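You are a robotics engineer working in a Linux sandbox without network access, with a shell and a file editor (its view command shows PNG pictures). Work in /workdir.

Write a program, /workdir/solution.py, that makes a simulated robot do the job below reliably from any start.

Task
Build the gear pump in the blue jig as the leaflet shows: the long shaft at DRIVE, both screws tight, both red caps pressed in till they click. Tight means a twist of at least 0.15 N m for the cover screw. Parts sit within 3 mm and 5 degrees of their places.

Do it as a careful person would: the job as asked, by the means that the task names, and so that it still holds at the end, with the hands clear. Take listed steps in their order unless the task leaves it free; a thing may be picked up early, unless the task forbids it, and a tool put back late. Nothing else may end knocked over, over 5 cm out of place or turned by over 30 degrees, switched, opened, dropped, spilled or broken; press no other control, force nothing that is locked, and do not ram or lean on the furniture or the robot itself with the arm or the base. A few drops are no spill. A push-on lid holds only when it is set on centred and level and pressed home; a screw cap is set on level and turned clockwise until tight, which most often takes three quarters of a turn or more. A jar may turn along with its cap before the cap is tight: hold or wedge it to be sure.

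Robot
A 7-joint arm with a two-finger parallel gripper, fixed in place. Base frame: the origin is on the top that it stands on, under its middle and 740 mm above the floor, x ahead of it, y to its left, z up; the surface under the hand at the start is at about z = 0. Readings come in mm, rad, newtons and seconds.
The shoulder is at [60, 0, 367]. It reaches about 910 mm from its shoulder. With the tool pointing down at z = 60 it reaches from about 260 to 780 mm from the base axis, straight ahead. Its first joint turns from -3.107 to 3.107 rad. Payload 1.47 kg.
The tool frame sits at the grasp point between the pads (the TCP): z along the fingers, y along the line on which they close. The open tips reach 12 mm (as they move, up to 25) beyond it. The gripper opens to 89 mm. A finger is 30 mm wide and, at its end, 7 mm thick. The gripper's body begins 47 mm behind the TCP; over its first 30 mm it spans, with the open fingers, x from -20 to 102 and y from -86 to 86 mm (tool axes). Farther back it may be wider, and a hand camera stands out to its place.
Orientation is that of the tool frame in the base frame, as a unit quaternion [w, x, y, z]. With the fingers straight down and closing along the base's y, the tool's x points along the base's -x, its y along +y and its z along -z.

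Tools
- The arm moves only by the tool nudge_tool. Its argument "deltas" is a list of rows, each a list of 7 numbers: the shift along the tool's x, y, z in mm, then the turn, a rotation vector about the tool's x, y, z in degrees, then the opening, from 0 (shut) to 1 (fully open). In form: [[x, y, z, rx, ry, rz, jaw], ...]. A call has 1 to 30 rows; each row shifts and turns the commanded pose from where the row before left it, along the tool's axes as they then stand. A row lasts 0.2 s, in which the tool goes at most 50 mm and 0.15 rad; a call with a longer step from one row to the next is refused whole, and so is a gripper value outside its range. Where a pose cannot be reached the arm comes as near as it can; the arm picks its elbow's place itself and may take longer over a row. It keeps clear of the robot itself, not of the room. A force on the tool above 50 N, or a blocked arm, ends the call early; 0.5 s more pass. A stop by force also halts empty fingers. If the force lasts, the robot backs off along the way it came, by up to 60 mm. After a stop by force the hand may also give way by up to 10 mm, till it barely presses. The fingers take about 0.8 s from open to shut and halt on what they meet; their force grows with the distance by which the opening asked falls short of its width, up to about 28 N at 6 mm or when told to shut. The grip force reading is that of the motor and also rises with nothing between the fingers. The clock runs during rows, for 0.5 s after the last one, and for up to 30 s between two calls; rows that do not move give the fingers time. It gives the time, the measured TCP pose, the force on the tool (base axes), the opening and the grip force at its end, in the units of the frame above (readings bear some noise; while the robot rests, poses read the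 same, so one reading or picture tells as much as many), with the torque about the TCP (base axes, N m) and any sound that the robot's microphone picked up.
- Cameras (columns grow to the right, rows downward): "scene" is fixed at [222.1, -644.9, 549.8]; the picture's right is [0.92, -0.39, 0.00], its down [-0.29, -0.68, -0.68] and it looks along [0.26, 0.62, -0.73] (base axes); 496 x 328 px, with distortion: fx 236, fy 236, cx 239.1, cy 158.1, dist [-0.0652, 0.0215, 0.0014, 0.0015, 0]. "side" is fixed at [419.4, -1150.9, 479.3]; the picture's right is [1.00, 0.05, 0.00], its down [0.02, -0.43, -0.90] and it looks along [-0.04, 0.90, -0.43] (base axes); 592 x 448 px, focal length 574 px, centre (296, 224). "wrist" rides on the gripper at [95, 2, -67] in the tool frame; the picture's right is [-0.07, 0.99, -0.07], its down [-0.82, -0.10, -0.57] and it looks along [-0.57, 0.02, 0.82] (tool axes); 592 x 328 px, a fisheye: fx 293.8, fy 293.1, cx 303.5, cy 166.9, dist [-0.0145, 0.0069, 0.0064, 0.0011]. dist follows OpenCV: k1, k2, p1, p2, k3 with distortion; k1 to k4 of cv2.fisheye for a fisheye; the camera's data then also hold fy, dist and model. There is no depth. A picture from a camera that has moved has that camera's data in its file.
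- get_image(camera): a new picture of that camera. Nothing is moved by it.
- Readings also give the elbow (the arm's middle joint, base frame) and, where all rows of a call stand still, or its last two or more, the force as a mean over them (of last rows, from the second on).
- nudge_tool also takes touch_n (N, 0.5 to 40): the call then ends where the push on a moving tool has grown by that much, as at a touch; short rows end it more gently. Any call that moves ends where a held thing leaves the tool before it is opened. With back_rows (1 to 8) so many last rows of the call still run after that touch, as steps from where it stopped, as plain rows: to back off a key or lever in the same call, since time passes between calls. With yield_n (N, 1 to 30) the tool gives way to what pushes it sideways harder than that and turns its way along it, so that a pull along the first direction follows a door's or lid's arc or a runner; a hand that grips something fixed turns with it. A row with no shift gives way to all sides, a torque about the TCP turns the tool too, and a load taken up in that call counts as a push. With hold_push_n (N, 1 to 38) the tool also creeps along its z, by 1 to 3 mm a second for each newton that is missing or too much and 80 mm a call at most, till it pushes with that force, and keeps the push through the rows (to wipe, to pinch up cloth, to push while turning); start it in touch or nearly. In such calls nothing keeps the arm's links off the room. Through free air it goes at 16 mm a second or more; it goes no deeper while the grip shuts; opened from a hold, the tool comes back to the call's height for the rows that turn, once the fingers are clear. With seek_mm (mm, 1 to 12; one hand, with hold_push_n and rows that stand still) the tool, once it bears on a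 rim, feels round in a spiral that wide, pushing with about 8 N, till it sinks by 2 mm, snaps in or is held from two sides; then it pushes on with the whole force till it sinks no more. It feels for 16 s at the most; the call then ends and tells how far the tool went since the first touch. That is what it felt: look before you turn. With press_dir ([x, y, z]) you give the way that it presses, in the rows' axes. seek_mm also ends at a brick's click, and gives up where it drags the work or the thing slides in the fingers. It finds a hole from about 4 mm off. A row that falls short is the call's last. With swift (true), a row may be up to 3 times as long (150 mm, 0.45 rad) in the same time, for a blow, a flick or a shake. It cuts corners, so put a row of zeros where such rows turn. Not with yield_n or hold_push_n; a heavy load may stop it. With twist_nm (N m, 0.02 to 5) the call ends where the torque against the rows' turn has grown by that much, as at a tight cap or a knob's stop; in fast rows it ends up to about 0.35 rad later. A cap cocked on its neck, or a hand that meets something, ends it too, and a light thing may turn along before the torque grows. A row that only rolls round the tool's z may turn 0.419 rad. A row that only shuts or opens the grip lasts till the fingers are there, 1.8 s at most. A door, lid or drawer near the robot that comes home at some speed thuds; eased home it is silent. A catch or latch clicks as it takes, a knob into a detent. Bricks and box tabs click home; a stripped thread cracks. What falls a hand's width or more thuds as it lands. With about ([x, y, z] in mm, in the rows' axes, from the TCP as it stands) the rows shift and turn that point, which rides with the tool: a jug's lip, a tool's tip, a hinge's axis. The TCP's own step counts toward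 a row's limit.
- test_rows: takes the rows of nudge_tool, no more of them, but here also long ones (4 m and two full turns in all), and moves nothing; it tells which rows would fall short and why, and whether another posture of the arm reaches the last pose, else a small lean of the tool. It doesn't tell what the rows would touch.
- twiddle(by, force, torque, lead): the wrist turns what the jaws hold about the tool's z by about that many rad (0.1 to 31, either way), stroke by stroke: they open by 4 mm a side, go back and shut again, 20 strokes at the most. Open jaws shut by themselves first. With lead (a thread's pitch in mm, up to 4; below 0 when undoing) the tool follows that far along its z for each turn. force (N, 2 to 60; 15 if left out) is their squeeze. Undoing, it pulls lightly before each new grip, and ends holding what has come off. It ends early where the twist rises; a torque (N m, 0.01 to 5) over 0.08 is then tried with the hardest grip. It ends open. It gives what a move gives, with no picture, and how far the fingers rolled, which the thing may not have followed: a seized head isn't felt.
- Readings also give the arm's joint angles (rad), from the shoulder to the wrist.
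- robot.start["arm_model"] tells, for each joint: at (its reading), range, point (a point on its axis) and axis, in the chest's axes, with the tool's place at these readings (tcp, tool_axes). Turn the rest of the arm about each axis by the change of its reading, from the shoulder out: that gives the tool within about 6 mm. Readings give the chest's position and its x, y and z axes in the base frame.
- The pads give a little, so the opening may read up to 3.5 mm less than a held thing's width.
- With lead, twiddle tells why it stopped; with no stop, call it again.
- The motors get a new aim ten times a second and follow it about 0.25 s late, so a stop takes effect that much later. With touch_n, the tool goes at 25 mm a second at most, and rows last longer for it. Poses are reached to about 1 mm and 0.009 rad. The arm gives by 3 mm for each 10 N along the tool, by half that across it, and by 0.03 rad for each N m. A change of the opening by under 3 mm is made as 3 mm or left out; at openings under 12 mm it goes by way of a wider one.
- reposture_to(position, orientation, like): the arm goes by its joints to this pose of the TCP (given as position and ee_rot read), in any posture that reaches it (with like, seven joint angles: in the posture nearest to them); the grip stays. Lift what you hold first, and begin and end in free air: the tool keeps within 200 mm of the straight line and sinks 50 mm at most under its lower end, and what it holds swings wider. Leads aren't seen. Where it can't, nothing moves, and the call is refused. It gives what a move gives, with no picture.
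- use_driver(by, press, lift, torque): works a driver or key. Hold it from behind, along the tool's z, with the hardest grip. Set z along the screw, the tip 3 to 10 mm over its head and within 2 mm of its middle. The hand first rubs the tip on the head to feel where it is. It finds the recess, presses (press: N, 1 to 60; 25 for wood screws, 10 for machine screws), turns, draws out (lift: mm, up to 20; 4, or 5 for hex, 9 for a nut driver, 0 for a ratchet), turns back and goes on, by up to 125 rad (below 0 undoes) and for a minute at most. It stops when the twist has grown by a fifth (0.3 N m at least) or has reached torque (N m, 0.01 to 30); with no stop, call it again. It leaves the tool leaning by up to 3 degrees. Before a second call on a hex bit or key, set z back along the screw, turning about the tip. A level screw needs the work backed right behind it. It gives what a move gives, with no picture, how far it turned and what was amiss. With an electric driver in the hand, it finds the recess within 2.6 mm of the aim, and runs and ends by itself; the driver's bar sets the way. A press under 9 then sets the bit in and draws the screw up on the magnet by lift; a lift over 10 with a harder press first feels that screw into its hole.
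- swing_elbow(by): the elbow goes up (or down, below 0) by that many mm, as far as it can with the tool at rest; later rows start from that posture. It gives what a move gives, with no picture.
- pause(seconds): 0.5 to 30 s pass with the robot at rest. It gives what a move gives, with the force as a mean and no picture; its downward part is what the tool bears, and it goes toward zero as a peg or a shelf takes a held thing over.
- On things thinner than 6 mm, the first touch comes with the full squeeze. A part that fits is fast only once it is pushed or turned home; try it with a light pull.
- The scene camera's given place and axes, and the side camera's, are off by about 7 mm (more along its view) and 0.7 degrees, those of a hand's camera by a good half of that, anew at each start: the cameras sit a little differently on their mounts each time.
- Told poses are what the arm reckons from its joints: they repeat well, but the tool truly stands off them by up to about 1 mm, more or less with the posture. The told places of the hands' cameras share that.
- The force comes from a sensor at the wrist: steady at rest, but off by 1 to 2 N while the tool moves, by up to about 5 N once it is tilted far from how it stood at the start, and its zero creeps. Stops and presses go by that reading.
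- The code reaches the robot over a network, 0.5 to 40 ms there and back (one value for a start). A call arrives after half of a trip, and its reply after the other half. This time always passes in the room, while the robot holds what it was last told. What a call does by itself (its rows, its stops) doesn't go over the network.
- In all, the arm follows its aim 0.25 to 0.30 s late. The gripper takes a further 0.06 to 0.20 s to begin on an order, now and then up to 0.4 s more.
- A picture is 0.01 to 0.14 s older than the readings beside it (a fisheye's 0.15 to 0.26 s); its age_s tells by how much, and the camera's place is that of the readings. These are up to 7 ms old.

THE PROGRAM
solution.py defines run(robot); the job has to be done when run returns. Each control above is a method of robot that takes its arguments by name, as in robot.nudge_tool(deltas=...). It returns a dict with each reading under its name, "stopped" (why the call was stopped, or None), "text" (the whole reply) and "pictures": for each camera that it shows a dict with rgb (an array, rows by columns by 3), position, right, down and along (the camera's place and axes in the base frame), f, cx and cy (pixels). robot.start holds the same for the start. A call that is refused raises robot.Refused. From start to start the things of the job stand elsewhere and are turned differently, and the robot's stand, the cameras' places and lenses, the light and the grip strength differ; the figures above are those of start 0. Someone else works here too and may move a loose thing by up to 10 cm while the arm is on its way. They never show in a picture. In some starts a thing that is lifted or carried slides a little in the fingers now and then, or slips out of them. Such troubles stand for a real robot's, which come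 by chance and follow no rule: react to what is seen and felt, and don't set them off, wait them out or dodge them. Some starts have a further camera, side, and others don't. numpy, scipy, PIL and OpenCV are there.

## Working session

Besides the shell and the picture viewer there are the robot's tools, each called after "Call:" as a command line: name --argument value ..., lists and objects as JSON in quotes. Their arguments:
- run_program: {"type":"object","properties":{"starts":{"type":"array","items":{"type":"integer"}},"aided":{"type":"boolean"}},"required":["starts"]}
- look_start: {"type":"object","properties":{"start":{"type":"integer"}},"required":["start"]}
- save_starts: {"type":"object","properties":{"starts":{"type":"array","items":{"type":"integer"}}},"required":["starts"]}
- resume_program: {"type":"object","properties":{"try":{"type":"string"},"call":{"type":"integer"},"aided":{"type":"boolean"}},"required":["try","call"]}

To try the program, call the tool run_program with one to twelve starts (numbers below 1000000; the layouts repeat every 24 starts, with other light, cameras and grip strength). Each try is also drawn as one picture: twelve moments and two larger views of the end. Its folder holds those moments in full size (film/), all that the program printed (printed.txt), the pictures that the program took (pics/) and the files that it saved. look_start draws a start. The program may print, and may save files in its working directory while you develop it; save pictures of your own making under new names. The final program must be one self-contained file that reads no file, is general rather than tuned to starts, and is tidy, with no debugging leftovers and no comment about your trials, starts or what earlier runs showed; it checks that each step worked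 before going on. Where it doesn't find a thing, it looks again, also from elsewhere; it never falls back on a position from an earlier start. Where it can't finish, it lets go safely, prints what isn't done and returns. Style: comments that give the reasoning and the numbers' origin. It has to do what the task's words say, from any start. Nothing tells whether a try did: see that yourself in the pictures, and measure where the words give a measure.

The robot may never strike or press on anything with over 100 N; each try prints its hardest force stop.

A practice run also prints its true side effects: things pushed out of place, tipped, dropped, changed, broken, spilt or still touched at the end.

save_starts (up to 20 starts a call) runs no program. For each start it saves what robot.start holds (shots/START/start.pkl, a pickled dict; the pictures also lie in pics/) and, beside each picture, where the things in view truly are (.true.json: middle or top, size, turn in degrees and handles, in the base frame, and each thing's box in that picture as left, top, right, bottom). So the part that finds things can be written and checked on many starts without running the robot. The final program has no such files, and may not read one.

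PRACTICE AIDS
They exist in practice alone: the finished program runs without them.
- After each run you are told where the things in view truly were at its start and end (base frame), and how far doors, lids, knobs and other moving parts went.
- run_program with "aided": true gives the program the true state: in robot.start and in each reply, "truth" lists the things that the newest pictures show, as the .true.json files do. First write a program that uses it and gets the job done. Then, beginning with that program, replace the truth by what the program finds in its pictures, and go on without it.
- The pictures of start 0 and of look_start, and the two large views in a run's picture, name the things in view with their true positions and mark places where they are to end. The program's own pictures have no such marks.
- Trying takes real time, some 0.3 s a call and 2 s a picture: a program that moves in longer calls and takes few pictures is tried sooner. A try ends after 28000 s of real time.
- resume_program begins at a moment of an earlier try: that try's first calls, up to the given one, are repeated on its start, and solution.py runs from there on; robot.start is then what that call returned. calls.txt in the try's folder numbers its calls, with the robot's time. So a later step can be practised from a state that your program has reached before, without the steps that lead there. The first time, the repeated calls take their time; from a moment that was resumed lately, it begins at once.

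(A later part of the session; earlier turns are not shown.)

```bash
cd /workdir && cat src/02_parts.py dev/log.py build.py t4.py; cat ev lg
```

```text
# ---------------------------------------------------------------------------------------------
# The kinds of part
# ---------------------------------------------------------------------------------------------
# All sizes of the parts, the jig and the racks were measured in calibrated wrist pictures and with
# the jaws. A part's frame sits in the middle of its underside as it stands in the pump. For an eye
# given in that frame, a kind tells its edges and its swatches: points of a known material.

def from_above(eye):
    return unit(eye)[2] > 0.68


class Slab:
    """End plate, housing or cover: 92 x 54 with rounded corners. Rings are (x, y, z, radius)."""
    rests = (0,)
    reversible = False
    DOWEL_HOLES = ((-33, -16), (33, 16))
    SCREW_HOLES = ((33, -16), (-33, 16))
    OUTLINE = np.vstack([circle(x, y, 0, 9.5, 16)[np.arange(4 * k, 4 * k + 5) % 16]
                         for k, (x, y) in enumerate([(36.5, 17.5), (-36.5, 17.5), (-36.5, -17.5), (36.5, -17.5)])])

    def __init__(self, name, material, top, rings, period):
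        self.name, self.material, self.length, self.period = name, material, top, period
        self.skin = np.vstack([self.OUTLINE, self.OUTLINE + [0, 0, top], block((-36, 36), (-27, 27), (0, 0), 9)])
        rims = [sides(rectangle(-46, 46, -27, 27, top - 0.5), 9, 4)]
        rims += [loop(circle(x, y, top - 0.4, 5.4, 12)) for x, y in self.DOWEL_HOLES]
        rims += [loop(circle(x, y, top - 0.4, 4.6, 12)) for x, y in self.SCREW_HOLES]
        for x, y, z, radius in rings:
            rim = loop(circle(x, y, z - 0.4, radius, int(2.2 * radius)))
            rims.append(rim[rim[:, 0] * x >= 0])        # the housing's two bores run into each other
        self.rims = np.vstack(rims)
        self.bosses = [circle(*ring) for ring in rings if ring[2] > top]
        self.marks = {material: np.vstack([rectangle(-20, 20, -22, 22, top), circle(0, 0, top, 38, 2)])}

    def edges(self, eye, held=False):
        return self.rims

    def swatches(self, eye):
        return self.marks

    def yaws(self, tilt):
        return np.arange(0, self.period, 4.0)

    def resting(self, tilt):
        return np.eye(4)

    def obstacles(self, pose):
        return [place(pose, points) for points in [self.skin] + self.bosses]


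class Turned:
    """A part made of round sections, each given as (from z, to z, radius)."""
    period = 360

    def __init__(self, name, material, sections, rests, reversible=False, bore=0):
        self.name, self.material, self.sections = name, material, np.array(sections, float)
        self.rests, self.reversible, self.bore = rests, reversible, bore
        self.length = self.sections[-1, 1]
        self.skin = np.vstack([circle(0, 0, z, radius, 12) for low, high, radius in sections for z in (low, high)])

    def edges(self, eye, held=False):
        above = from_above(eye) and not held
        rows = np.vstack([rows for section in self.sections for rows in self.section_edges(eye, above, *section)])
        # On a plain part only the outline shows, where the line of sight misses the part both before
        # and behind. Teeth and metal end faces also stand out against the part itself.
        steps = np.arange(1, 45, 1.2)
        if self.material in ("red", "black") or not (above or isinstance(self, Gear)):
            steps = np.r_[steps, -steps]
        rows = rows[~self.contains(rows[:, None, :3] + steps[:, None] * unit(eye - rows[:, :3])[:, None]).any(1)]
        if self.bore and above:
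            rows = np.vstack([rows, loop(circle(0, 0, self.length, self.bore, 16))])
        return rows

    def contains(self, points):
        z, out = points[..., 2], np.hypot(points[..., 0], points[..., 1])
        radius = self.sections[np.searchsorted(self.sections[:-1, 1], z), 2]
        near_step = np.abs(z[..., None] - self.sections[:-1, 1]).min(-1, initial=1) < 0.2
        return (z > 0.2) & (z < self.length - 0.2) & (out < np.where(near_step, self.sections[0, 2], radius) - 0.7)

    def section_edges(self, eye, above, low, high, radius):
        rows = [loop(circle(0, 0, z, radius - 0.5, 16)) for z in (low, high)]       # the rims are chamfered
        aside = np.hypot(*eye[:2])
        if aside > 3 * radius:
            for side in (-1, 1):
                tangent = spin("z", bearing(eye) + side * np.degrees(np.arccos(radius / aside)))
                rows.append(stretch(point(tangent, radius, 0, low + 0.5), point(tangent, radius, 0, high - 0.5),
                                    2 * np.linalg.norm(eye) / aside))
        return rows

    def swatches(self, eye):
        if from_above(eye):
            return {self.material: circle(0, 0, self.length, (self.bore + self.sections[-1, 2]) / 2, 8)}
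        return {self.material: np.c_[np.zeros((8, 2)), np.linspace(2.5, self.length - 2.5, 8)]}

    def yaws(self, tilt):
        """Steps in which the ends move by about 3 mm."""
        if tilt % 180 == 0:
            return np.zeros(1)
        return np.arange(0, 180 if self.reversible and tilt == 90 else 360, 360 / round(self.length))

    def resting(self, tilt):
        """The pose at that tilt with the middle over the origin and the lowest point at z = 0."""
        pose = spin("y", tilt) @ shift(0, 0, -self.length / 2)
        return raised(pose, -place(pose, self.skin)[:, 2].min())

    def obstacles(self, pose):
        return list(place(pose, self.skin).reshape(len(self.sections), -1, 3))


class Gear(Turned):
    """Ten teeth, from radius 9.4 to 15, on a 12 mm shaft."""
    period = 36
    FACE = 29.6
    TOOTH = np.array([[9.4, -1.4, 0], [12, -1.7, 0], [14.8, -0.7, 0], [14.8, 0.7, 0], [12, 1.7, 0], [9.4, 1.4, 0]])

    def __init__(self, name, length, rests, reversible):
        super().__init__(name, "steel", [(0, 12, 6), (12, self.FACE, 15), (self.FACE, length, 6)], rests, reversible)
        self.corners = place(spin("z", np.arange(0, 360, self.period)), self.TOOTH).reshape(-1, 3)
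        self.spans = np.roll(self.corners, -1, 0) - self.corners

    def contains(self, points):
        out = np.hypot(points[..., 0], points[..., 1])
        aside = out * np.abs(np.sin(np.radians(wrap(bearing(points), self.period))))
        return super().contains(points) & ((out < 9.2) | (aside < np.interp(out, [9.4, 12, 14.8], [1.1, 1.4, 0.5])))

    def section_edges(self, eye, above, low, high, radius):
        # From above, the shaft's end is the clearest mark, and what lies under the teeth is in the dark.
        if high != self.FACE:
            weight = 1 if not above else 2 if high > self.FACE else 0
            return super().section_edges(eye, above, low, high, radius) * weight
        rows = [np.c_[self.corners + self.spans / 2 + [0, 0, z], self.spans] for z in ([high] if above else [low, high])]
        lit = np.cross(self.spans, eye - self.corners)[:, 2] < 0
        ridges = [] if above else self.corners[lit != np.roll(lit, 1)]
        return rows + [stretch(corner + [0, 0, low], corner + [0, 0, high], 4) for corner in ridges
                       if np.linalg.norm(corner) > 11]

    def resting(self, tilt):
        """A lying gear rests on two teeth, wherever its shaft ends."""
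        pose = super().resting(tilt) @ spin("z", self.period / 2)
        if abs(tilt) < 20:
            return pose
        return raised(pose, -place(pose @ shift(0, 0, self.sections[1, :2]), self.corners)[..., 2].min())

    def yaws(self, tilt):
        return super().yaws(tilt) if tilt else np.arange(0, self.period, 6.0)


class Key(Turned):
    """The hex key: a shaft, a neck and, along its y, a 72 x 18 x 18 handle with all its edges bevelled."""
    period = 180
    HANDLE = 107        # the height of the handle's middle
    CORNERS = np.vstack([np.stack(combinations(*3 * [(-1, 1)]), -1) * half
                         for half in ((9, 30.7, 3.7), (3.7, 36, 3.7), (3.7, 30.7, 9))]) + [0, 0, HANDLE]

    def __init__(self):
        super().__init__("hex key", "yellow", [(0, 88, 3.1), (88, 98, 7), (98, 116, 9)], rests=(87,))
        self.skin = np.vstack([self.skin[:48], self.CORNERS])

    def edges(self, eye, held=False):
        """The handle's outline and the end of the shaft, which the handle all but hides on a held key."""
        rays = (self.CORNERS - eye) @ np.linalg.svd([eye - [0, 0, self.HANDLE]])[2].T
        hull = cv2.convexHull((rays[:, 1:] / rays[:, :1]).astype(np.float32), returnPoints=False)
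        end, _, *flanks = self.section_edges(eye, False, 0, 44, self.sections[0, 2])
        return np.vstack([sides(self.CORNERS[hull.ravel()], 0.5, 2.5)] + ([] if held else [end] + flanks))

    def swatches(self, eye):
        return {self.material: block((0, 0), (-30, 30), (self.HANDLE, self.HANDLE), 8)}

    def yaws(self, tilt):
        return super().yaws(tilt) if tilt else np.arange(0, self.period, 5.0)


DRIVE_X = -12.5         # where the drive shaft stands; the idler's is opposite
PORTS = ((0, -17.4), (0, 17.4))
BOSS_TOP = 17.6         # the shaft seal and the disc over the idler stand this high on the cover

END_PLATE = Slab("end plate", "grey", 18, [(x, 0, 18, 9.4) for x in (DRIVE_X, -DRIVE_X)], period=180)
HOUSING = Slab("housing", "green", 18, [(x, 0, 18, 15.7) for x in (DRIVE_X, -DRIVE_X)], period=180)
COVER = Slab("cover", "grey", 16, [(DRIVE_X, 0, BOSS_TOP, 8.9), (DRIVE_X, 0, BOSS_TOP, 6.2), (-DRIVE_X, 0, BOSS_TOP, 8.2)]
             + [(x, y, 16, 5.6) for x, y in PORTS], period=360)
COVER.marks["brass"] = circle(DRIVE_X, 0, BOSS_TOP, 7.6, 8)     # the seal tells the cover's way round

# The rests are the tilts at which a part lies still: on an end, on a flank or on two rims.
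BUSH = Turned("bush", "brass", [(0, 14, 9)], rests=(0, 90), reversible=True, bore=6.2)
DOWEL = Turned("dowel", "bright", [(0, 42, 5)], rests=(0, 90), reversible=True)
DRIVE_GEAR = Gear("drive gear", 67.6, rests=(0, 90, 103, 115), reversible=False)
IDLER_GEAR = Gear("idler gear", 41.6, rests=(0, 54, 90), reversible=True)
SCREW = Turned("screw", "black", [(0, 40, 3.9), (40, 48, 6.5)], rests=(85.5,))
CAP = Turned("cap", "red", [(0, 8, 5.1), (8, 20, 8)], rests=(0, 90, 180))
KEY = Key()


import pickle, time, sys, traceback, builtins
np.set_printoptions(precision=1, suppress=True, linewidth=200)
_L=open('log.txt','w'); _D=[]; _S=dict(n=0,t=0,job=None,truth=None)
def log(*a): builtins.print('%4d %6.1f'%(_S['n'],_S['t']),*a,file=_L,flush=True)
def print(*a): builtins.print('[%d]'%_S['n'],*a); log('PRINT',*a)
def who():
    f=sys._getframe(2); out=[]
    while f:
        n=f.f_code.co_name
        if n not in('run','call','<lambda>','persist','build','wrapped','_run','<module>','do','<listcomp>','<genexpr>') and 'solution' in f.f_code.co_filename: out.append(n)
        f=f.f_back
    return '/'.join(out[::-1])
class Spy:
    def __init__(s,r): s.r=r; s.start=r.start; s.Refused=r.Refused
    def __getattr__(s,name):
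        def call(**kw):
            _S['n']+=1; w=who()
            if _S['t']>_S.get('cap',2600): raise RuntimeError('time cap')
            try: o=getattr(s.r,name)(**kw)
            except s.r.Refused as e: log('  ',w,name,'REFUSED',str(e)[:150]); raise
            _S['t']=o.get('time') or _S['t']; job=_S['job']; B=job and job.bench
            if name=='get_image':
                P=dict(o['pictures']['wrist']); P['png']=cv2.imencode('.png',P.pop('rgb'))[1]
                pickle.dump(dict(n=_S['n'],tag=w,P=P,T=job.arm.pose,w=job.arm.width,truth=o.get('truth'),mount=job.eye.mount,q=job.arm.posture,
                    bench=B and dict(jig=B.jig,racks=B.racks,pump=B.pump,leaflet=B.leaflet,parts=[(p.kind.name,p.seen and (p.seen.pose,p.seen.spot,p.seen.tilt,p.seen.floor),p.seat) for p in B.parts]),
                    held=job.hand.part and (job.hand.part.kind.name,tuple(job.hand.move)[:-1]+(job.hand.move.step and (STEPS+[KEY_BACK]).index(job.hand.move.step),))),open('pics.pkl','ab')); log('  ',w,'PIC')
            else:
                p=np.array(o['position']); p=point(inverse(B.jig),*p) if B else p
                log('  ',w,p,'F',np.array(o['contact_force']),'Tz %.2f w %.1f'%(o['wrist_torque'][2],o['width']),o.get('stopped') or '',*[l for l in o['text'].splitlines() if 'heard' in l])
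            return o
        return call
def hook(cls,name,fn):
    old=getattr(cls,name)
    def wrapped(self,*a,**k):
        t=time.process_time(); pre=fn(self,*a,**k); next(pre); r=old(self,*a,**k)
        try: pre.send((r,time.process_time()-t))
        except StopIteration: pass
        return r
    setattr(cls,name,wrapped)
def JP(p): return point(inverse(_S['job'].bench.jig),*p)
def h(self,robot): _S['job']=self; self.eye=type('E',(),dict(bench=None)); yield
hook(Job,'__init__',h)
def h(self,views,parts,*a):
    r,t=yield
    log('RECOGNISE %d views %.0fs'%(len(views),t),'; '.join('%s %s'%(p.kind.name,'%s T%.0f ev%.1f'%(JP(p.seen.middle),p.seen.tilt,p.seen.evidence) if p.seen else 'LOST') for p in parts))
hook(Bench,'recognise',h)
def h(self,part,step):
    m,t=yield
    if not m: log('MOVE none %.0fs'%t); return
    a,b=m.pose@m.grip,m.goal@m.grip; jy=heading_of(self.bench.jig)
    log('MOVE %s %.0fs seat=%s pick h%.0f l%.0f place h%.0f l%.0f w%.1f open%.1f short%.1f'%(part.kind.name,t,m.step and m.step.seat,wrap(heading_of(a)-jy),lean_of(a),wrap(heading_of(b)-jy),lean_of(b),m.width,m.opening,m.short),'top in tool',point(inverse(m.grip),z=part.kind.length),JP(point(m.goal)))
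hook(Job,'choose_move',h)
def h(self,view):
    g=self.move.grip; yield; n=self.move.grip; k=self.part.kind
    log('GRIP',k.name,'tip moved',point(inverse(n))-point(inverse(g)),'rot',untwist(inverse(n)@g)[3:],'q %.2f'%rate([view.tinted(k.material)],InHand(k,self.arm.pose,n,10),self.arm.pose@inverse(n))[0])
hook(Hand,'check_grip',h)
def h(self,views):
    sl=self.top_slab(); s=Sighting(views,sl.kind,self.pump@sl.seat,reaches=(6,3,1.5)); r,t=yield
    log('PUMP',r,untwist(inverse(self.jig)@s.fitted@inverse(sl.seat))[[0,1,2,5]],'slid',untwist(inverse(self.jig)@s.pose@inverse(sl.seat))[:2],'q %.2f'%s.quality)
hook(Bench,'find_pump',h)
def h(self,step): r,t=yield; log('TAMP',step.kind.name,'%.1f'%r)
hook(Job,'tamp',h)
def h(self,goal,depth,step): n=_S['n']; yield; log('LOWERED',step.kind.name,'calls',_S['n']-n,'off',untwist(inverse(goal@self.move.grip)@self.arm.pose))
hook(Hand,'lower',h)
def h(self,angle,**k): r,t=yield; log('TURN',angle,'yaw %.0f depth %.1f twist %.2f'%(self.yaw-self.first,self.depth,self.twist),'F',self.arm.force,'tip',self.tip[:2],'head',JP(self.head),r[:30])
hook(Driver,'turn',h)
_run=run
def run(robot):
    pickle.dump({k:v for k,v in robot.start.items()},open('start.pkl','wb'))
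    try: _run(Spy(robot))
    except Exception: print(''.join(l for l in traceback.format_exc().splitlines(True) if '^^' not in l and '~~' not in l)[-700:])
import glob,sys
src=''.join(open(f).read() for f in sorted(glob.glob('/workdir/src/[0-9]*.py'))).rstrip()+'\n'
open('/workdir/main.py','w').write(src)
if len(sys.argv)>1:
    open('/workdir/solution.py','w').write(src+(''.join('\n\n'+open(f).read() for f in sys.argv[1:] if f!='final')))
from t6 import *
for k in sys.argv[1:]:
    S,job,B=mk(int(k)); jy=heading_of(B.jig); print(S['name'])
    for step in STEPS:
        ps=[p for p in B.parts if p.kind is step.kind and p.seen]
        if not ps: print(step.kind.name,'lost'); continue
        part=min(ps,key=lambda p:p.seen.tilt>20)
        for k in range(6):
            t=time.time(); T=tilt_of(part.seen.pose)
            try:
                m=job.choose_move(part,step)
                if not m:
                    a,b=Planner(job.arm,B.room(part)).rake(part.seen); K=part.kind
                    rod=place(part.seen.pose,[[0,0,5],[0,0,K.length-5]])*[1,1,0]; c=[15*np.sign(lean_of(a)),0,tip_reach(0)]
                    new=shoved(rod,np.linspace(point(a,*c),point(b,*c),30)[None]*[1,1,0],K.sections[:,2].mean()+7)[0,-1]
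                    print('   RAKE',K.name,'%.0fs h%.0f l%.0f'%(time.time()-t,wrap(heading_of(a)-jy),lean_of(a)),*place(inverse(B.jig),[point(a,*c),point(b,*c),*rod,*new])[:,:2].round())
                    part.seen.pose=shift(*new[0])@spin('z',bearing(new[1]-new[0])-bearing(rod[1]-rod[0]))@shift(*-rod[0])@part.seen.pose; continue
            except Setback as e: print('  !!',step.kind.name,e,round(time.time()-t),point(inverse(B.jig)@part.seen.pose),T); break
            a,b=m.pose@m.grip,m.goal@m.grip
            if time.time()-t>5 or k>2 or (k==0 and abs(lean_of(a))>27) or len(sys.argv)==2:
              print('   %s T%.0f %.0fs seat=%s pick h%.0f l%.0f place h%.0f l%.0f w%.0f open%.0f short%.0f'%(part.kind.name,T,time.time()-t,m.step and m.step.seat[:2],wrap(heading_of(a)-jy),lean_of(a),wrap(heading_of(b)-jy),lean_of(b),m.width,m.opening,m.short),point(inverse(B.jig)@m.goal).round() if not m.step else '')
            if m.step is step: break
            part.seen.pose=m.goal if tilt_of(m.goal)>40 else shift(*point(m.goal))@spin('z',heading_of(m.goal))
        part.seen=None; part.seat=shift(*step.seat)
        if step is SCREW_STEPS[-1]:
            t=time.time(); P=Planner(job.arm,B.room(B.key)); m=P.move(B.key.seen,job.seat_goals(KEY_BACK))
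            if not m: print('  !! key'); continue
            a=m.pose@m.grip; print('   key h%.0f l%.0f'%(wrap(heading_of(a)-jy),lean_of(a)),[P.stroke(point(B.pump,*s.spot),m.grip,18)[1] for s in SCREW_STEPS],round(time.time()-t))
#!/bin/bash
# events of a run: ev RUN [from to]
awk -v a=${2:-0} -v b=${3:-99999} '$1>=a&&$1<=b&&$3~/^[A-Z]/' runs/$1/log.txt | sed -E 's/  +/ /g; s/\[ /[/g; s/ \]/]/g; s/ top in tool//' | cut -c1-${W:-150}
#!/bin/bash
awk -v a=$2 -v b=$3 '$1>=a&&$1<=b' runs/$1/log.txt | grep -v "picture \[" | sed -E 's/  +/ /g; s/\[ /[/g; s/ \]/]/g; s/\/move//; s/\/visit//;s/insert\/lower/L/' | cut -c1-${W:-150}
```

```bash
cd /workdir && python3 build.py dev/log.py && python3 -c "import ast;ast.parse(open('solution.py').read())" && cat src/04_camera.py src/05_search.py | head -420
```

```text
# ---------------------------------------------------------------------------------------------
# Pictures
# ---------------------------------------------------------------------------------------------

def ramp(values, low, high):
    return np.clip((values - low) / (high - low), 0, 1)


class View:
    """A picture with its camera. Colours are kept as logarithms: light then only adds to them."""

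    def __init__(self, picture, mount=np.eye(4), hand=None):
        self.picture = picture
        axes = np.array([picture["right"], picture["down"], picture["along"]]).T
        self.told = rigid(picture["position"], axes)
        self.pose = self.told @ mount
        # The 6 keeps the grain in black areas from turning into large steps.
        self.colour = np.log(cv2.GaussianBlur(picture["rgb"].astype(np.float32), (0, 0), 0.6) + 6)
        self.clear = np.zeros(self.colour.shape[:2], np.uint8)
        self.clear[3:-3, 3:-3] = 1
        self.top_colour, self.materials = None, {}
        if hand is not None:
            self.mask_hand(*hand)

    def mask_hand(self, tool, opening):
        """Blanks the fingers and their links, with room for the error of the camera's mount."""
        inner, tip = opening / 2, tip_reach(opening)
        slack = 1.0 if np.abs(self.pose - self.told).max() > 1e-6 else 5.0
        for side in (-1, 1):
            for outer, near, far in ((7, 0, 15), (13, 14, 40), (20, 33, 55), (45, 50, 75)):
                corners = block((-16 - slack, 16 + slack), (inner - slack, inner + outer + slack),
                                (tip - far, tip - near + slack), 100) * [1, side, 1]
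                self.cover(place(tool, corners))

    def cover(self, points, rim=0):
        """Blanks a small convex thing, and so many pixels round it."""
        hull = cv2.convexHull(np.round(self.project(points)).astype(np.int32))
        cv2.fillConvexPoly(self.clear, hull, 0)
        cv2.polylines(self.clear, [hull], True, 0, 2 * rim + 1)

    def blank(self, corners):
        """Blanks a flat polygon; its sides are curved in the picture."""
        cv2.fillPoly(self.clear, [np.round(self.project(sides(corners, 0, 5)[:, :3])).astype(np.int32)], 0)

    def copy(self):
        twin = copy.copy(self)
        twin.clear = self.clear.copy()
        return twin

    def learn_materials(self, top_points):
        """Maps from 0 to 1 of how well each pixel fits each material, given points of the bench top.

        Colours are taken relative to that top's, which cancels the light and the camera's cast.
        """
        pixels = self.project(top_points)
        self.top_colour = np.median(self.sample(self.colour, pixels)[self.shows(pixels)], 0)
        red, green, blue = cv2.split(cv2.GaussianBlur(self.colour, (0, 0), 0.7) - self.top_colour)
        warm, yellow = red - green, green - blue
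        grey = ramp(np.hypot(warm - 0.09, yellow + 0.05), 0.4, 0.2)
        # The top is a little green even in shadow, and bare steel is not.
        steel = grey * ramp(0.6 * warm - 0.4 * yellow, 0.005, 0.06)
        self.materials = {
            "red": ramp(warm, 0.35, 0.9),
            "yellow": ramp(yellow, 0.3, 0.6),
            "brass": ramp(warm + yellow, 0.15, 0.4) * ramp(warm, 0.9, 0.6) * ramp(warm, -0.05, 0.1),
            "green": ramp(-warm, 0.1, 0.25) * ramp(yellow, -0.05, 0.08),
            "black": grey * ramp(green, -0.3, -0.9),
            "grey": grey,
            "steel": steel,
            "bright": steel * ramp(green, -0.7, -0.3)}

    def tinted(self, material):
        """This view with the material's map as a fourth colour, to bring out the outline of such a part."""
        twin = copy.copy(self)
        tint = 0.3 * self.materials[material]
        if material == "yellow":        # strong enough to outweigh the edges between the handle's facets
            _, green, blue = cv2.split(np.exp(self.colour - self.top_colour))
            tint = np.log(1 + 4 * np.maximum(green - blue, 0))
        twin.colour = np.dstack([self.colour, self.top_colour.mean() + tint])
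        return twin

    @property
    def eye(self):
        return point(self.pose)

    def project(self, points, pose=None):
        pose = self.pose if pose is None else pose
        x, y, z = np.moveaxis((points - pose[:3, 3]) @ pose[:3, :3], -1, 0)
        lens = self.picture
        off_axis = np.arctan2(np.hypot(x, y), z)
        if lens.get("model") == "fisheye":
            bent = off_axis * np.polyval([*lens["dist"][::-1], 1], off_axis ** 2)
            u, v = np.array([x, y]) * bent / (np.hypot(x, y) + 1e-9)
        else:
            k1, k2, p1, p2, k3 = lens["dist"] if lens.get("dist") is not None else np.zeros(5)
            x, y = np.array([x, y]) / np.maximum(z, 1)
            r2 = x * x + y * y
            radial = np.polyval([k3, k2, k1, 1], r2)
            u = x * radial + 2 * p1 * x * y + p2 * (r2 + 2 * x * x)
            v = y * radial + p1 * (r2 + 2 * y * y) + 2 * p2 * x * y
        pixels = np.stack([lens["cx"] + lens["f"] * u, lens["cy"] + lens.get("fy", lens["f"]) * v], -1)
        # Beyond 1.05 rad the fisheye's corners are black and the other lens models fold back.
        return np.where(off_axis[..., None] < 1.05, pixels, pixels * 0 + 5000 * unit(np.stack([u, v], -1)))

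    @staticmethod
    def sample(image, pixels, method=cv2.INTER_LINEAR):
        # cv2.remap takes maps of under 32767 rows, so the pixels go in as rows of 512.
        flat = pixels.reshape(-1, 2).astype(np.float32)
        padded = np.vstack([flat, np.zeros((512 - len(flat) % 512, 2), np.float32)]).reshape(-1, 512, 2)
        values = cv2.remap(image, padded, None, method, borderMode=cv2.BORDER_REPLICATE)
        return values.reshape(-1, *image.shape[2:])[:len(flat)].reshape(pixels.shape[:-1] + image.shape[2:])

    def shows(self, pixels):
        return self.sample(self.clear, pixels, cv2.INTER_NEAREST) > 0

    def plan(self, image, frame, xs, ys):
        """The image as seen from straight above, on the plane z = 0 of the frame."""
        x, y = np.meshgrid(xs, ys)
        pixels = self.project(place(frame, np.stack([x, y, 0 * x], -1)))
        return self.sample(image, pixels), self.shows(pixels)

    def trace(self, pose, edges):
        """Where the edges of a thing at this pose fall in the picture, and their normals there."""
        pixels = self.project(place(pose, edges[:, :3]))
        along = unit(self.project(place(pose, edges[:, :3] + 0.1 * edges[:, 3:])) - pixels)
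        return pixels, along[..., ::-1] * [1, -1]

    def support(self, pixels, normals):
        """From 0 to 1: how clearly the colour changes across each piece of edge and not along it."""
        across, along = (np.mean((self.sample(self.colour, pixels + way) - self.sample(self.colour, pixels - way)) ** 2, -1)
                         for way in (normals, normals[..., ::-1] * [1, -1]))
        return np.maximum(across - 2 * along, 0) / (across + along + 0.08 ** 2)     # grain gives about 0.03

    def find_edges(self, pixels, normals, reach):
        """The strongest step of colour near each pixel, along its normal, and a weight for it."""
        offsets = np.arange(-reach - 1, reach + 1.01, 0.25)
        lines = pixels[:, None] + offsets[:, None] * normals[:, None]
        sideways = (normals[:, ::-1] * [1, -1])[:, None]
        # Blur is symmetric in plain brightness, so the step is located there.
        profile = sum(np.exp(self.sample(self.colour, lines + k * sideways, cv2.INTER_CUBIC)) for k in (-0.7, 0, 0.7))
        steps = np.linalg.norm(profile[:, 4:] - profile[:, :-4], axis=2)
        contrast = steps / np.linalg.norm(profile[:, 2:-2], axis=2)
        offsets = offsets[2:-2]
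        peaks = (steps[:, 1:-1] >= steps[:, 2:]) & (steps[:, 1:-1] >= steps[:, :-2])
        merit = (contrast * np.exp(-0.5 * (offsets / reach) ** 2))[:, 1:-1] * peaks
        rows, best = np.arange(len(pixels)), merit.argmax(1) + 1
        before, at, after = (steps[rows, best + k] for k in (-1, 0, 1))
        offset = offsets[best] + 0.125 * np.clip((before - after) / (before - 2 * at + after - 1e-6), -1, 1)
        found = pixels + offset[:, None] * normals
        return found, np.clip(contrast[rows, best] / 0.12, 0, 1) * peaks.any(1) * self.shows(found)


def apparent_lengths(edges, eye):
    return np.linalg.norm(np.cross(edges[:, 3:], unit(eye - edges[:, :3])), axis=1)


def fit_edges(views, model, start, spread, reaches):
    """Moves a model till its edges lie on those of the pictures.

    model.poses(values, view) gives the thing's pose and the camera's, model.edges(pose, view) the
    edges that can be seen. The spread says how far each value is expected to be from its start.
    Returns the values and the share of the edges that were found within a pixel.
    """
    values = start = np.array(start, float)
    for reach in reaches:
        matches = []
        for view in views:
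            pose, view.pose = model.poses(values, view)
            edges = model.edges(pose, view)
            pixels, normals = view.trace(pose, edges)
            seen = view.shows(pixels) & (apparent_lengths(edges, point(inverse(pose), *view.eye)) > 0.8)
            if seen.any():
                matches.append((view, edges[seen, :3], normals[seen],
                                *view.find_edges(pixels[seen], normals[seen], reach)))
        if not matches:
            return values, 0.0
        weights = np.concatenate([match[-1] for match in matches])

        def misses(trial):
            rows = []
            for view, points, normals, found, _ in matches:
                pose, camera = model.poses(trial, view)
                rows.append(((view.project(place(pose, points), camera) - found) * normals).sum(1))
            return np.concatenate(rows)

        values = least_squares(lambda trial: np.r_[misses(trial) * weights, 0.3 * (trial - start) / spread],
                               values, loss="cauchy", f_scale=max(0.4, reach / 4), max_nfev=12).x
    return values, float(np.mean(weights * (np.abs(misses(values)) < 1)))


# ---------------------------------------------------------------------------------------------
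# The jig
# ---------------------------------------------------------------------------------------------
# Its frame sits in the middle of its top, with the DRIVE mark on the -y side.

JIG_THICKNESS = 10
JIG_OUTLINE = rectangle(-75, 75, -45, 45)
JIG_STOPS = ([rectangle(47, 56, -16, 16, 10) * [x, 1, 1] for x in (-1, 1)]
             + [rectangle(26, 42, 28, 36, 10) * [x, y, 1] for x in (-1, 1) for y in (-1, 1)])
DRIVE_MARK = np.array([[DRIVE_X - 5.5, -36.3, 0], [DRIVE_X + 5.5, -36.3, 0], [DRIVE_X, -28.8, 0]])


def far_sides(rim, eye):
    """On a block's near sides its top meets a flank of the same colour, which gives no clean edge."""
    return rim[np.cross(rim[:, 3:], eye - rim[:, :3])[:, 2] > 0]


class JigModel:
    """Values: the jig's x, y, z and yaw, then the six errors of the wrist camera's mount."""
    RIM = sides(JIG_OUTLINE, 4, 6)
    MARKS = np.vstack([sides(DRIVE_MARK, 1, 2)]
                      + [loop(circle(x, y, 0, 4.25, 16)) for x in (-66, 66) for y in (-36, 36)])

    @staticmethod
    def poses(values, view):
        return shift(*values[:3]) @ spin("z", values[3]), view.told @ twist(values[4:])

    def edges(self, pose, view):
        return np.vstack([far_sides(self.RIM, point(inverse(pose), *view.eye)), self.MARKS])


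def blue_patches(view):
    """Blue patches at table height, as (misfit to the jig's size, pose)."""
    red, green, blue = np.moveaxis(view.colour, -1, 0)
    mask = ((blue - red > 0.4) & (blue - green > 0.14)).astype(np.float32)
    cell = 2.5
    xs, ys = np.arange(-300, 900, cell), np.arange(-850, 850, cell)
    plan, seen = view.plan(mask, shift(0, 0, JIG_THICKNESS / 2), xs, ys)
    plan = cv2.morphologyEx(((plan > 0.5) & seen).astype(np.uint8), cv2.MORPH_CLOSE, np.ones((3, 3)))
    patches = []
    for outline in cv2.findContours(plan, cv2.RETR_EXTERNAL, cv2.CHAIN_APPROX_SIMPLE)[0]:
        (x, y), size, yaw = cv2.minAreaRect((outline * cell + [xs[0], ys[0]]).astype(np.float32))
        area = cv2.contourArea(outline) * cell ** 2
        if area > 2500 and max(size) < 240:
            misfit = abs(max(size) / 150 - 1) + abs(min(size) / 90 - 1) + 1 - area / np.prod(size)
            patches.append((misfit, shift(x, y, JIG_THICKNESS / 2) @ spin("z", yaw + 90 * (size[0] < size[1]))))
    return patches


def mark_yellowness(view, jig):
    """How yellow the yellowest spot is where the jig's DRIVE arrow ought to be."""
    plan, seen = view.plan(view.colour, jig, np.arange(-21, -4), np.arange(-41, -25))
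    return np.where(seen, plan[..., 0] - plan[..., 2], -1).max()


# ---------------------------------------------------------------------------------------------
# Finding the leaflet and the parts
# ---------------------------------------------------------------------------------------------

LEAFLET = place(spin("x", 62), rectangle(-211, 211, 0, 297))        # an A3 sheet that leans back


def find_leaflet(views, table):
    """The leaflet's pose behind the jig: where an A3 outline is brighter inside than outside."""
    rim = np.vstack([stretch(a, b, 25) for a, b in zip(LEAFLET, np.roll(LEAFLET, -1, 0))])
    inward = np.cross(point(spin("x", 62), z=1), unit(rim[:, 3:]))
    best = table
    for steps, band in (((range(-300, 400, 14), range(70, 380, 10), range(-36, 37, 3)), 9),
                        ((range(-12, 13, 2), range(-9, 10), np.arange(-3, 3.1, 0.5)), 3)):
        x, y, yaw = combinations(*steps)
        poses = best @ shift(x, y, 0) @ spin("z", yaw)
        gain, count = 0, 0
        for view, chunk in itertools.product(views, np.array_split(np.arange(len(rim)), 6)):
            inner, outer = (view.project(place(poses, (rim[:, :3] + k * band * inward)[chunk])) for k in (1, -1))
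            red = np.ascontiguousarray(view.colour[..., 0])
            seen = view.shows(inner) & view.shows(outer)
            gain = gain + (np.clip((view.sample(red, inner) - view.sample(red, outer)) / 0.3, -1, 1) * seen).sum(1)
            count = count + seen.sum(1)
        # An outline that is mostly out of sight must not win on a few points.
        score = gain / (count + 20)
        best = poses[score.argmax()]
    return best, score.max()


class Plan:
    """A patch of the bench seen from straight above, merged from several views, at any height."""
    CELL = 1.5
    PAD = 50        # cells all round, so that a part near the border can be laid over the maps

    def __init__(self, views, frame, half_x, half_y):
        self.views, self.frame = views, frame
        self.xs, self.ys = (np.arange(-half, half, self.CELL) for half in (half_x, half_y))
        self.levels = {}

    def level(self, height):
        """Maps, 0 to 255, of the edges in eight directions and of the materials at that height."""
        height = 5 * round(height / 5)
        if height not in self.levels:
            frame = raised(self.frame, height)
            sums, total = {}, 1e-4
            for view in self.views:
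                layers, seen = view.plan(np.dstack([view.colour, *view.materials.values()]), frame, self.xs, self.ys)
                maps = dict(zip(view.materials, np.moveaxis(layers[..., 3:], -1, 0)))
                colour = np.dstack([layers[..., :3], 0.3 * maps["steel"]])
                x, y, z = point(inverse(frame), *view.eye)
                # Outlines keep their shape only when seen steeply, so those views count most.
                weight = (z * z / (z * z + (self.xs - x) ** 2 + (self.ys[:, None] - y) ** 2)) ** 4
                weight = (weight * cv2.erode(seen.astype(np.uint8), None)).astype(np.float32)
                dx, dy = (cv2.Sobel(colour, -1, *order, scale=0.25) for order in ((1, 0), (0, 1)))
                xx, xy, yy = ((a * b).mean(2) for a, b in ((dx, dx), (dx, dy), (dy, dy)))
                for k in range(8):
                    across = (yy - xx) * np.cos(k * np.pi / 4).item() - 2 * xy * np.sin(k * np.pi / 4).item()
                    maps[k] = cv2.dilate(np.maximum(across, 0) / (xx + yy + 0.1 ** 2), np.ones((2, 2)))
                sums = {key: sums.get(key, 0) + weight * image for key, image in maps.items()}
                total = total + weight
            self.levels[height] = {key: np.pad((255 * image / total).astype(np.uint8), self.PAD)
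                                   for key, image in sums.items()}
        return self.levels[height]

    def match(self, points, keys):
        """For each cell, the mean of the named maps at these offsets from it."""
        total = np.zeros((len(self.ys), len(self.xs)), np.uint16)
        for (x, y, z), key in zip(points, keys):
            row, column = self.PAD + round(y / self.CELL), self.PAD + round(x / self.CELL)
            total += self.level(z)[key][row:row + len(self.ys), column:column + len(self.xs)]
        return total / np.float32(255 * len(points))

    def search(self, kind, tilt, free, count):
        """The likeliest poses of such a part at rest on the free cells, the best first."""
        rest = kind.resting(tilt)
        eye = point(inverse(rest), z=1000)
        edges = kind.edges(eye)
        edges = edges[apparent_lengths(edges, eye) > 0.7 * np.linalg.norm(edges[:, 3:], axis=1)]
        edges = edges[::1 + len(edges) // 120]
        yaws, scores = kind.yaws(tilt), []
        for pose in spin("z", yaws) @ rest:
            score = self.match(place(pose, edges[:, :3]), np.round(bearing(edges[:, 3:] @ pose[:3, :3].T) / 22.5) % 8)
            for name, points in kind.swatches(eye).items():
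                score *= ramp(self.match(place(pose, points), [name] * len(points)), 0, 0.7)
            scores.append(score * free)
        scores = np.array(scores)
        for _ in range(count):
            # At each of the best places, the three best ways round are passed on.
            _, row, column = np.unravel_index(scores.argmax(), scores.shape)
            top, left = max(row - 8, 0), max(column - 8, 0)
            near = scores[:, top:row + 9, left:column + 9]
            for _ in range(3):
                k, row, column = np.unravel_index(near.argmax(), near.shape)
                if near[k, row, column] > 0.12:
                    yield self.frame @ shift(self.xs[left + column], self.ys[top + row], 0) @ spin("z", yaws[k])
                near[np.abs(wrap(yaws - yaws[k])) < 30] = 0
            near[:] = 0


class Sighting:
    """A part fitted to some views. Values: x, y, z and yaw from a spot on its support, and its tilt.

    What lies below the floor is hidden in a hole.
    """

    def __init__(self, views, kind, spot, tilt=0, floor=-np.inf, reaches=(4, 2.5, 1.5)):
        self.kind, self.spot, self.floor = kind, spot, floor
        # A lying gear may be propped on something or hang over an edge, so its tilt is left open.
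        spread = [3, 3, 0.1, 10, 2 if tilt and isinstance(kind, Gear) else 0.01]
        values, _ = fit_edges(views, self, [0, 0, 0, 0, tilt], spread, reaches)
        self.fitted = self.poses(values, views[0])[0]
        outline, colour, length = rate(views, self, self.fitted)
        self.quality = outline * colour
        # Each view is off by up to a millimetre, which the fit takes up as a false height.
        # So the part is slid along the line of sight, back onto its support.
        ray = sum(unit(point(self.fitted, z=kind.length / 2) - view.eye) for view in views) @ spot[:3, :3]
        self.spot = spot @ shift(*values[:3] - ray * values[2] / ray[2]) @ spin("z", values[3])
        self.tilt = values[4]
        self.pose = self.spot @ kind.resting(self.tilt)
        # Clutter alone reaches a quality of about 0.2; of two good fits the larger explains more.
        self.evidence = (self.quality - 0.2) * np.sqrt(length)

    def poses(self, values, view):
        return self.spot @ shift(*values[:3]) @ spin("z", values[3]) @ self.kind.resting(values[4]), view.pose

    def edges(self, pose, view):
        edges = self.kind.edges(point(inverse(pose), *view.eye))
        return edges[place(pose, edges[:, :3])[:, 2] > self.floor]

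    @property
    def middle(self):
        return point(self.pose, z=self.kind.length / 2)

    def overlaps(self, other):
        """No two parts can bring their axes within 8 mm, and no two gears their teeth within 24."""
        if isinstance(self.kind, Gear) and isinstance(other.kind, Gear):
            if np.linalg.norm((point(self.pose, z=21) - point(other.pose, z=21))[:2]) < 22:
                return True
        mine, theirs = (place(s.pose, block((0, 0), (0, 0), (4, s.kind.length - 4), 4))[:, :2] for s in (self, other))
        return np.linalg.norm(mine[:, None] - theirs, axis=2).min() < (7 if self.kind is SCREW else 10)


def rate(views, model, pose):
    """How much of the part's outline and of its colour the views bear out, and the length of outline seen."""
    found, length, fits = 0, 1e-9, {}
    for view in views:
        eye = point(inverse(pose), *view.eye)
        edges = model.edges(pose, view)
        pixels, normals = view.trace(pose, edges)
        lengths = apparent_lengths(edges, eye) * view.shows(pixels)
        found, length = found + lengths @ view.support(pixels, normals), length + lengths.sum()
        for name, points in model.kind.swatches(eye).items():
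            pixels = view.project(place(pose, points))
            fits.setdefault(name, []).extend(view.sample(view.materials[name], pixels)[view.shows(pixels)])
    colour = np.prod([ramp(sum(values) / (len(values) + 1), 0.15, 0.6) for values in fits.values()])
    return found / length, colour, length / len(views)


def nearest_views(views, target, count=3):
    """The views from nearest by that show the target, without those from much farther off."""
    showing = [view for view in views if view.shows(view.project(target + circle(0, 0, 0, 8, 6))).mean() > 0.4]
    showing.sort(key=lambda view: np.linalg.norm(view.eye - target))
    return [view for view in showing[:count]
            if np.linalg.norm(view.eye - target) < 1.3 * np.linalg.norm(showing[0].eye - target)]
```

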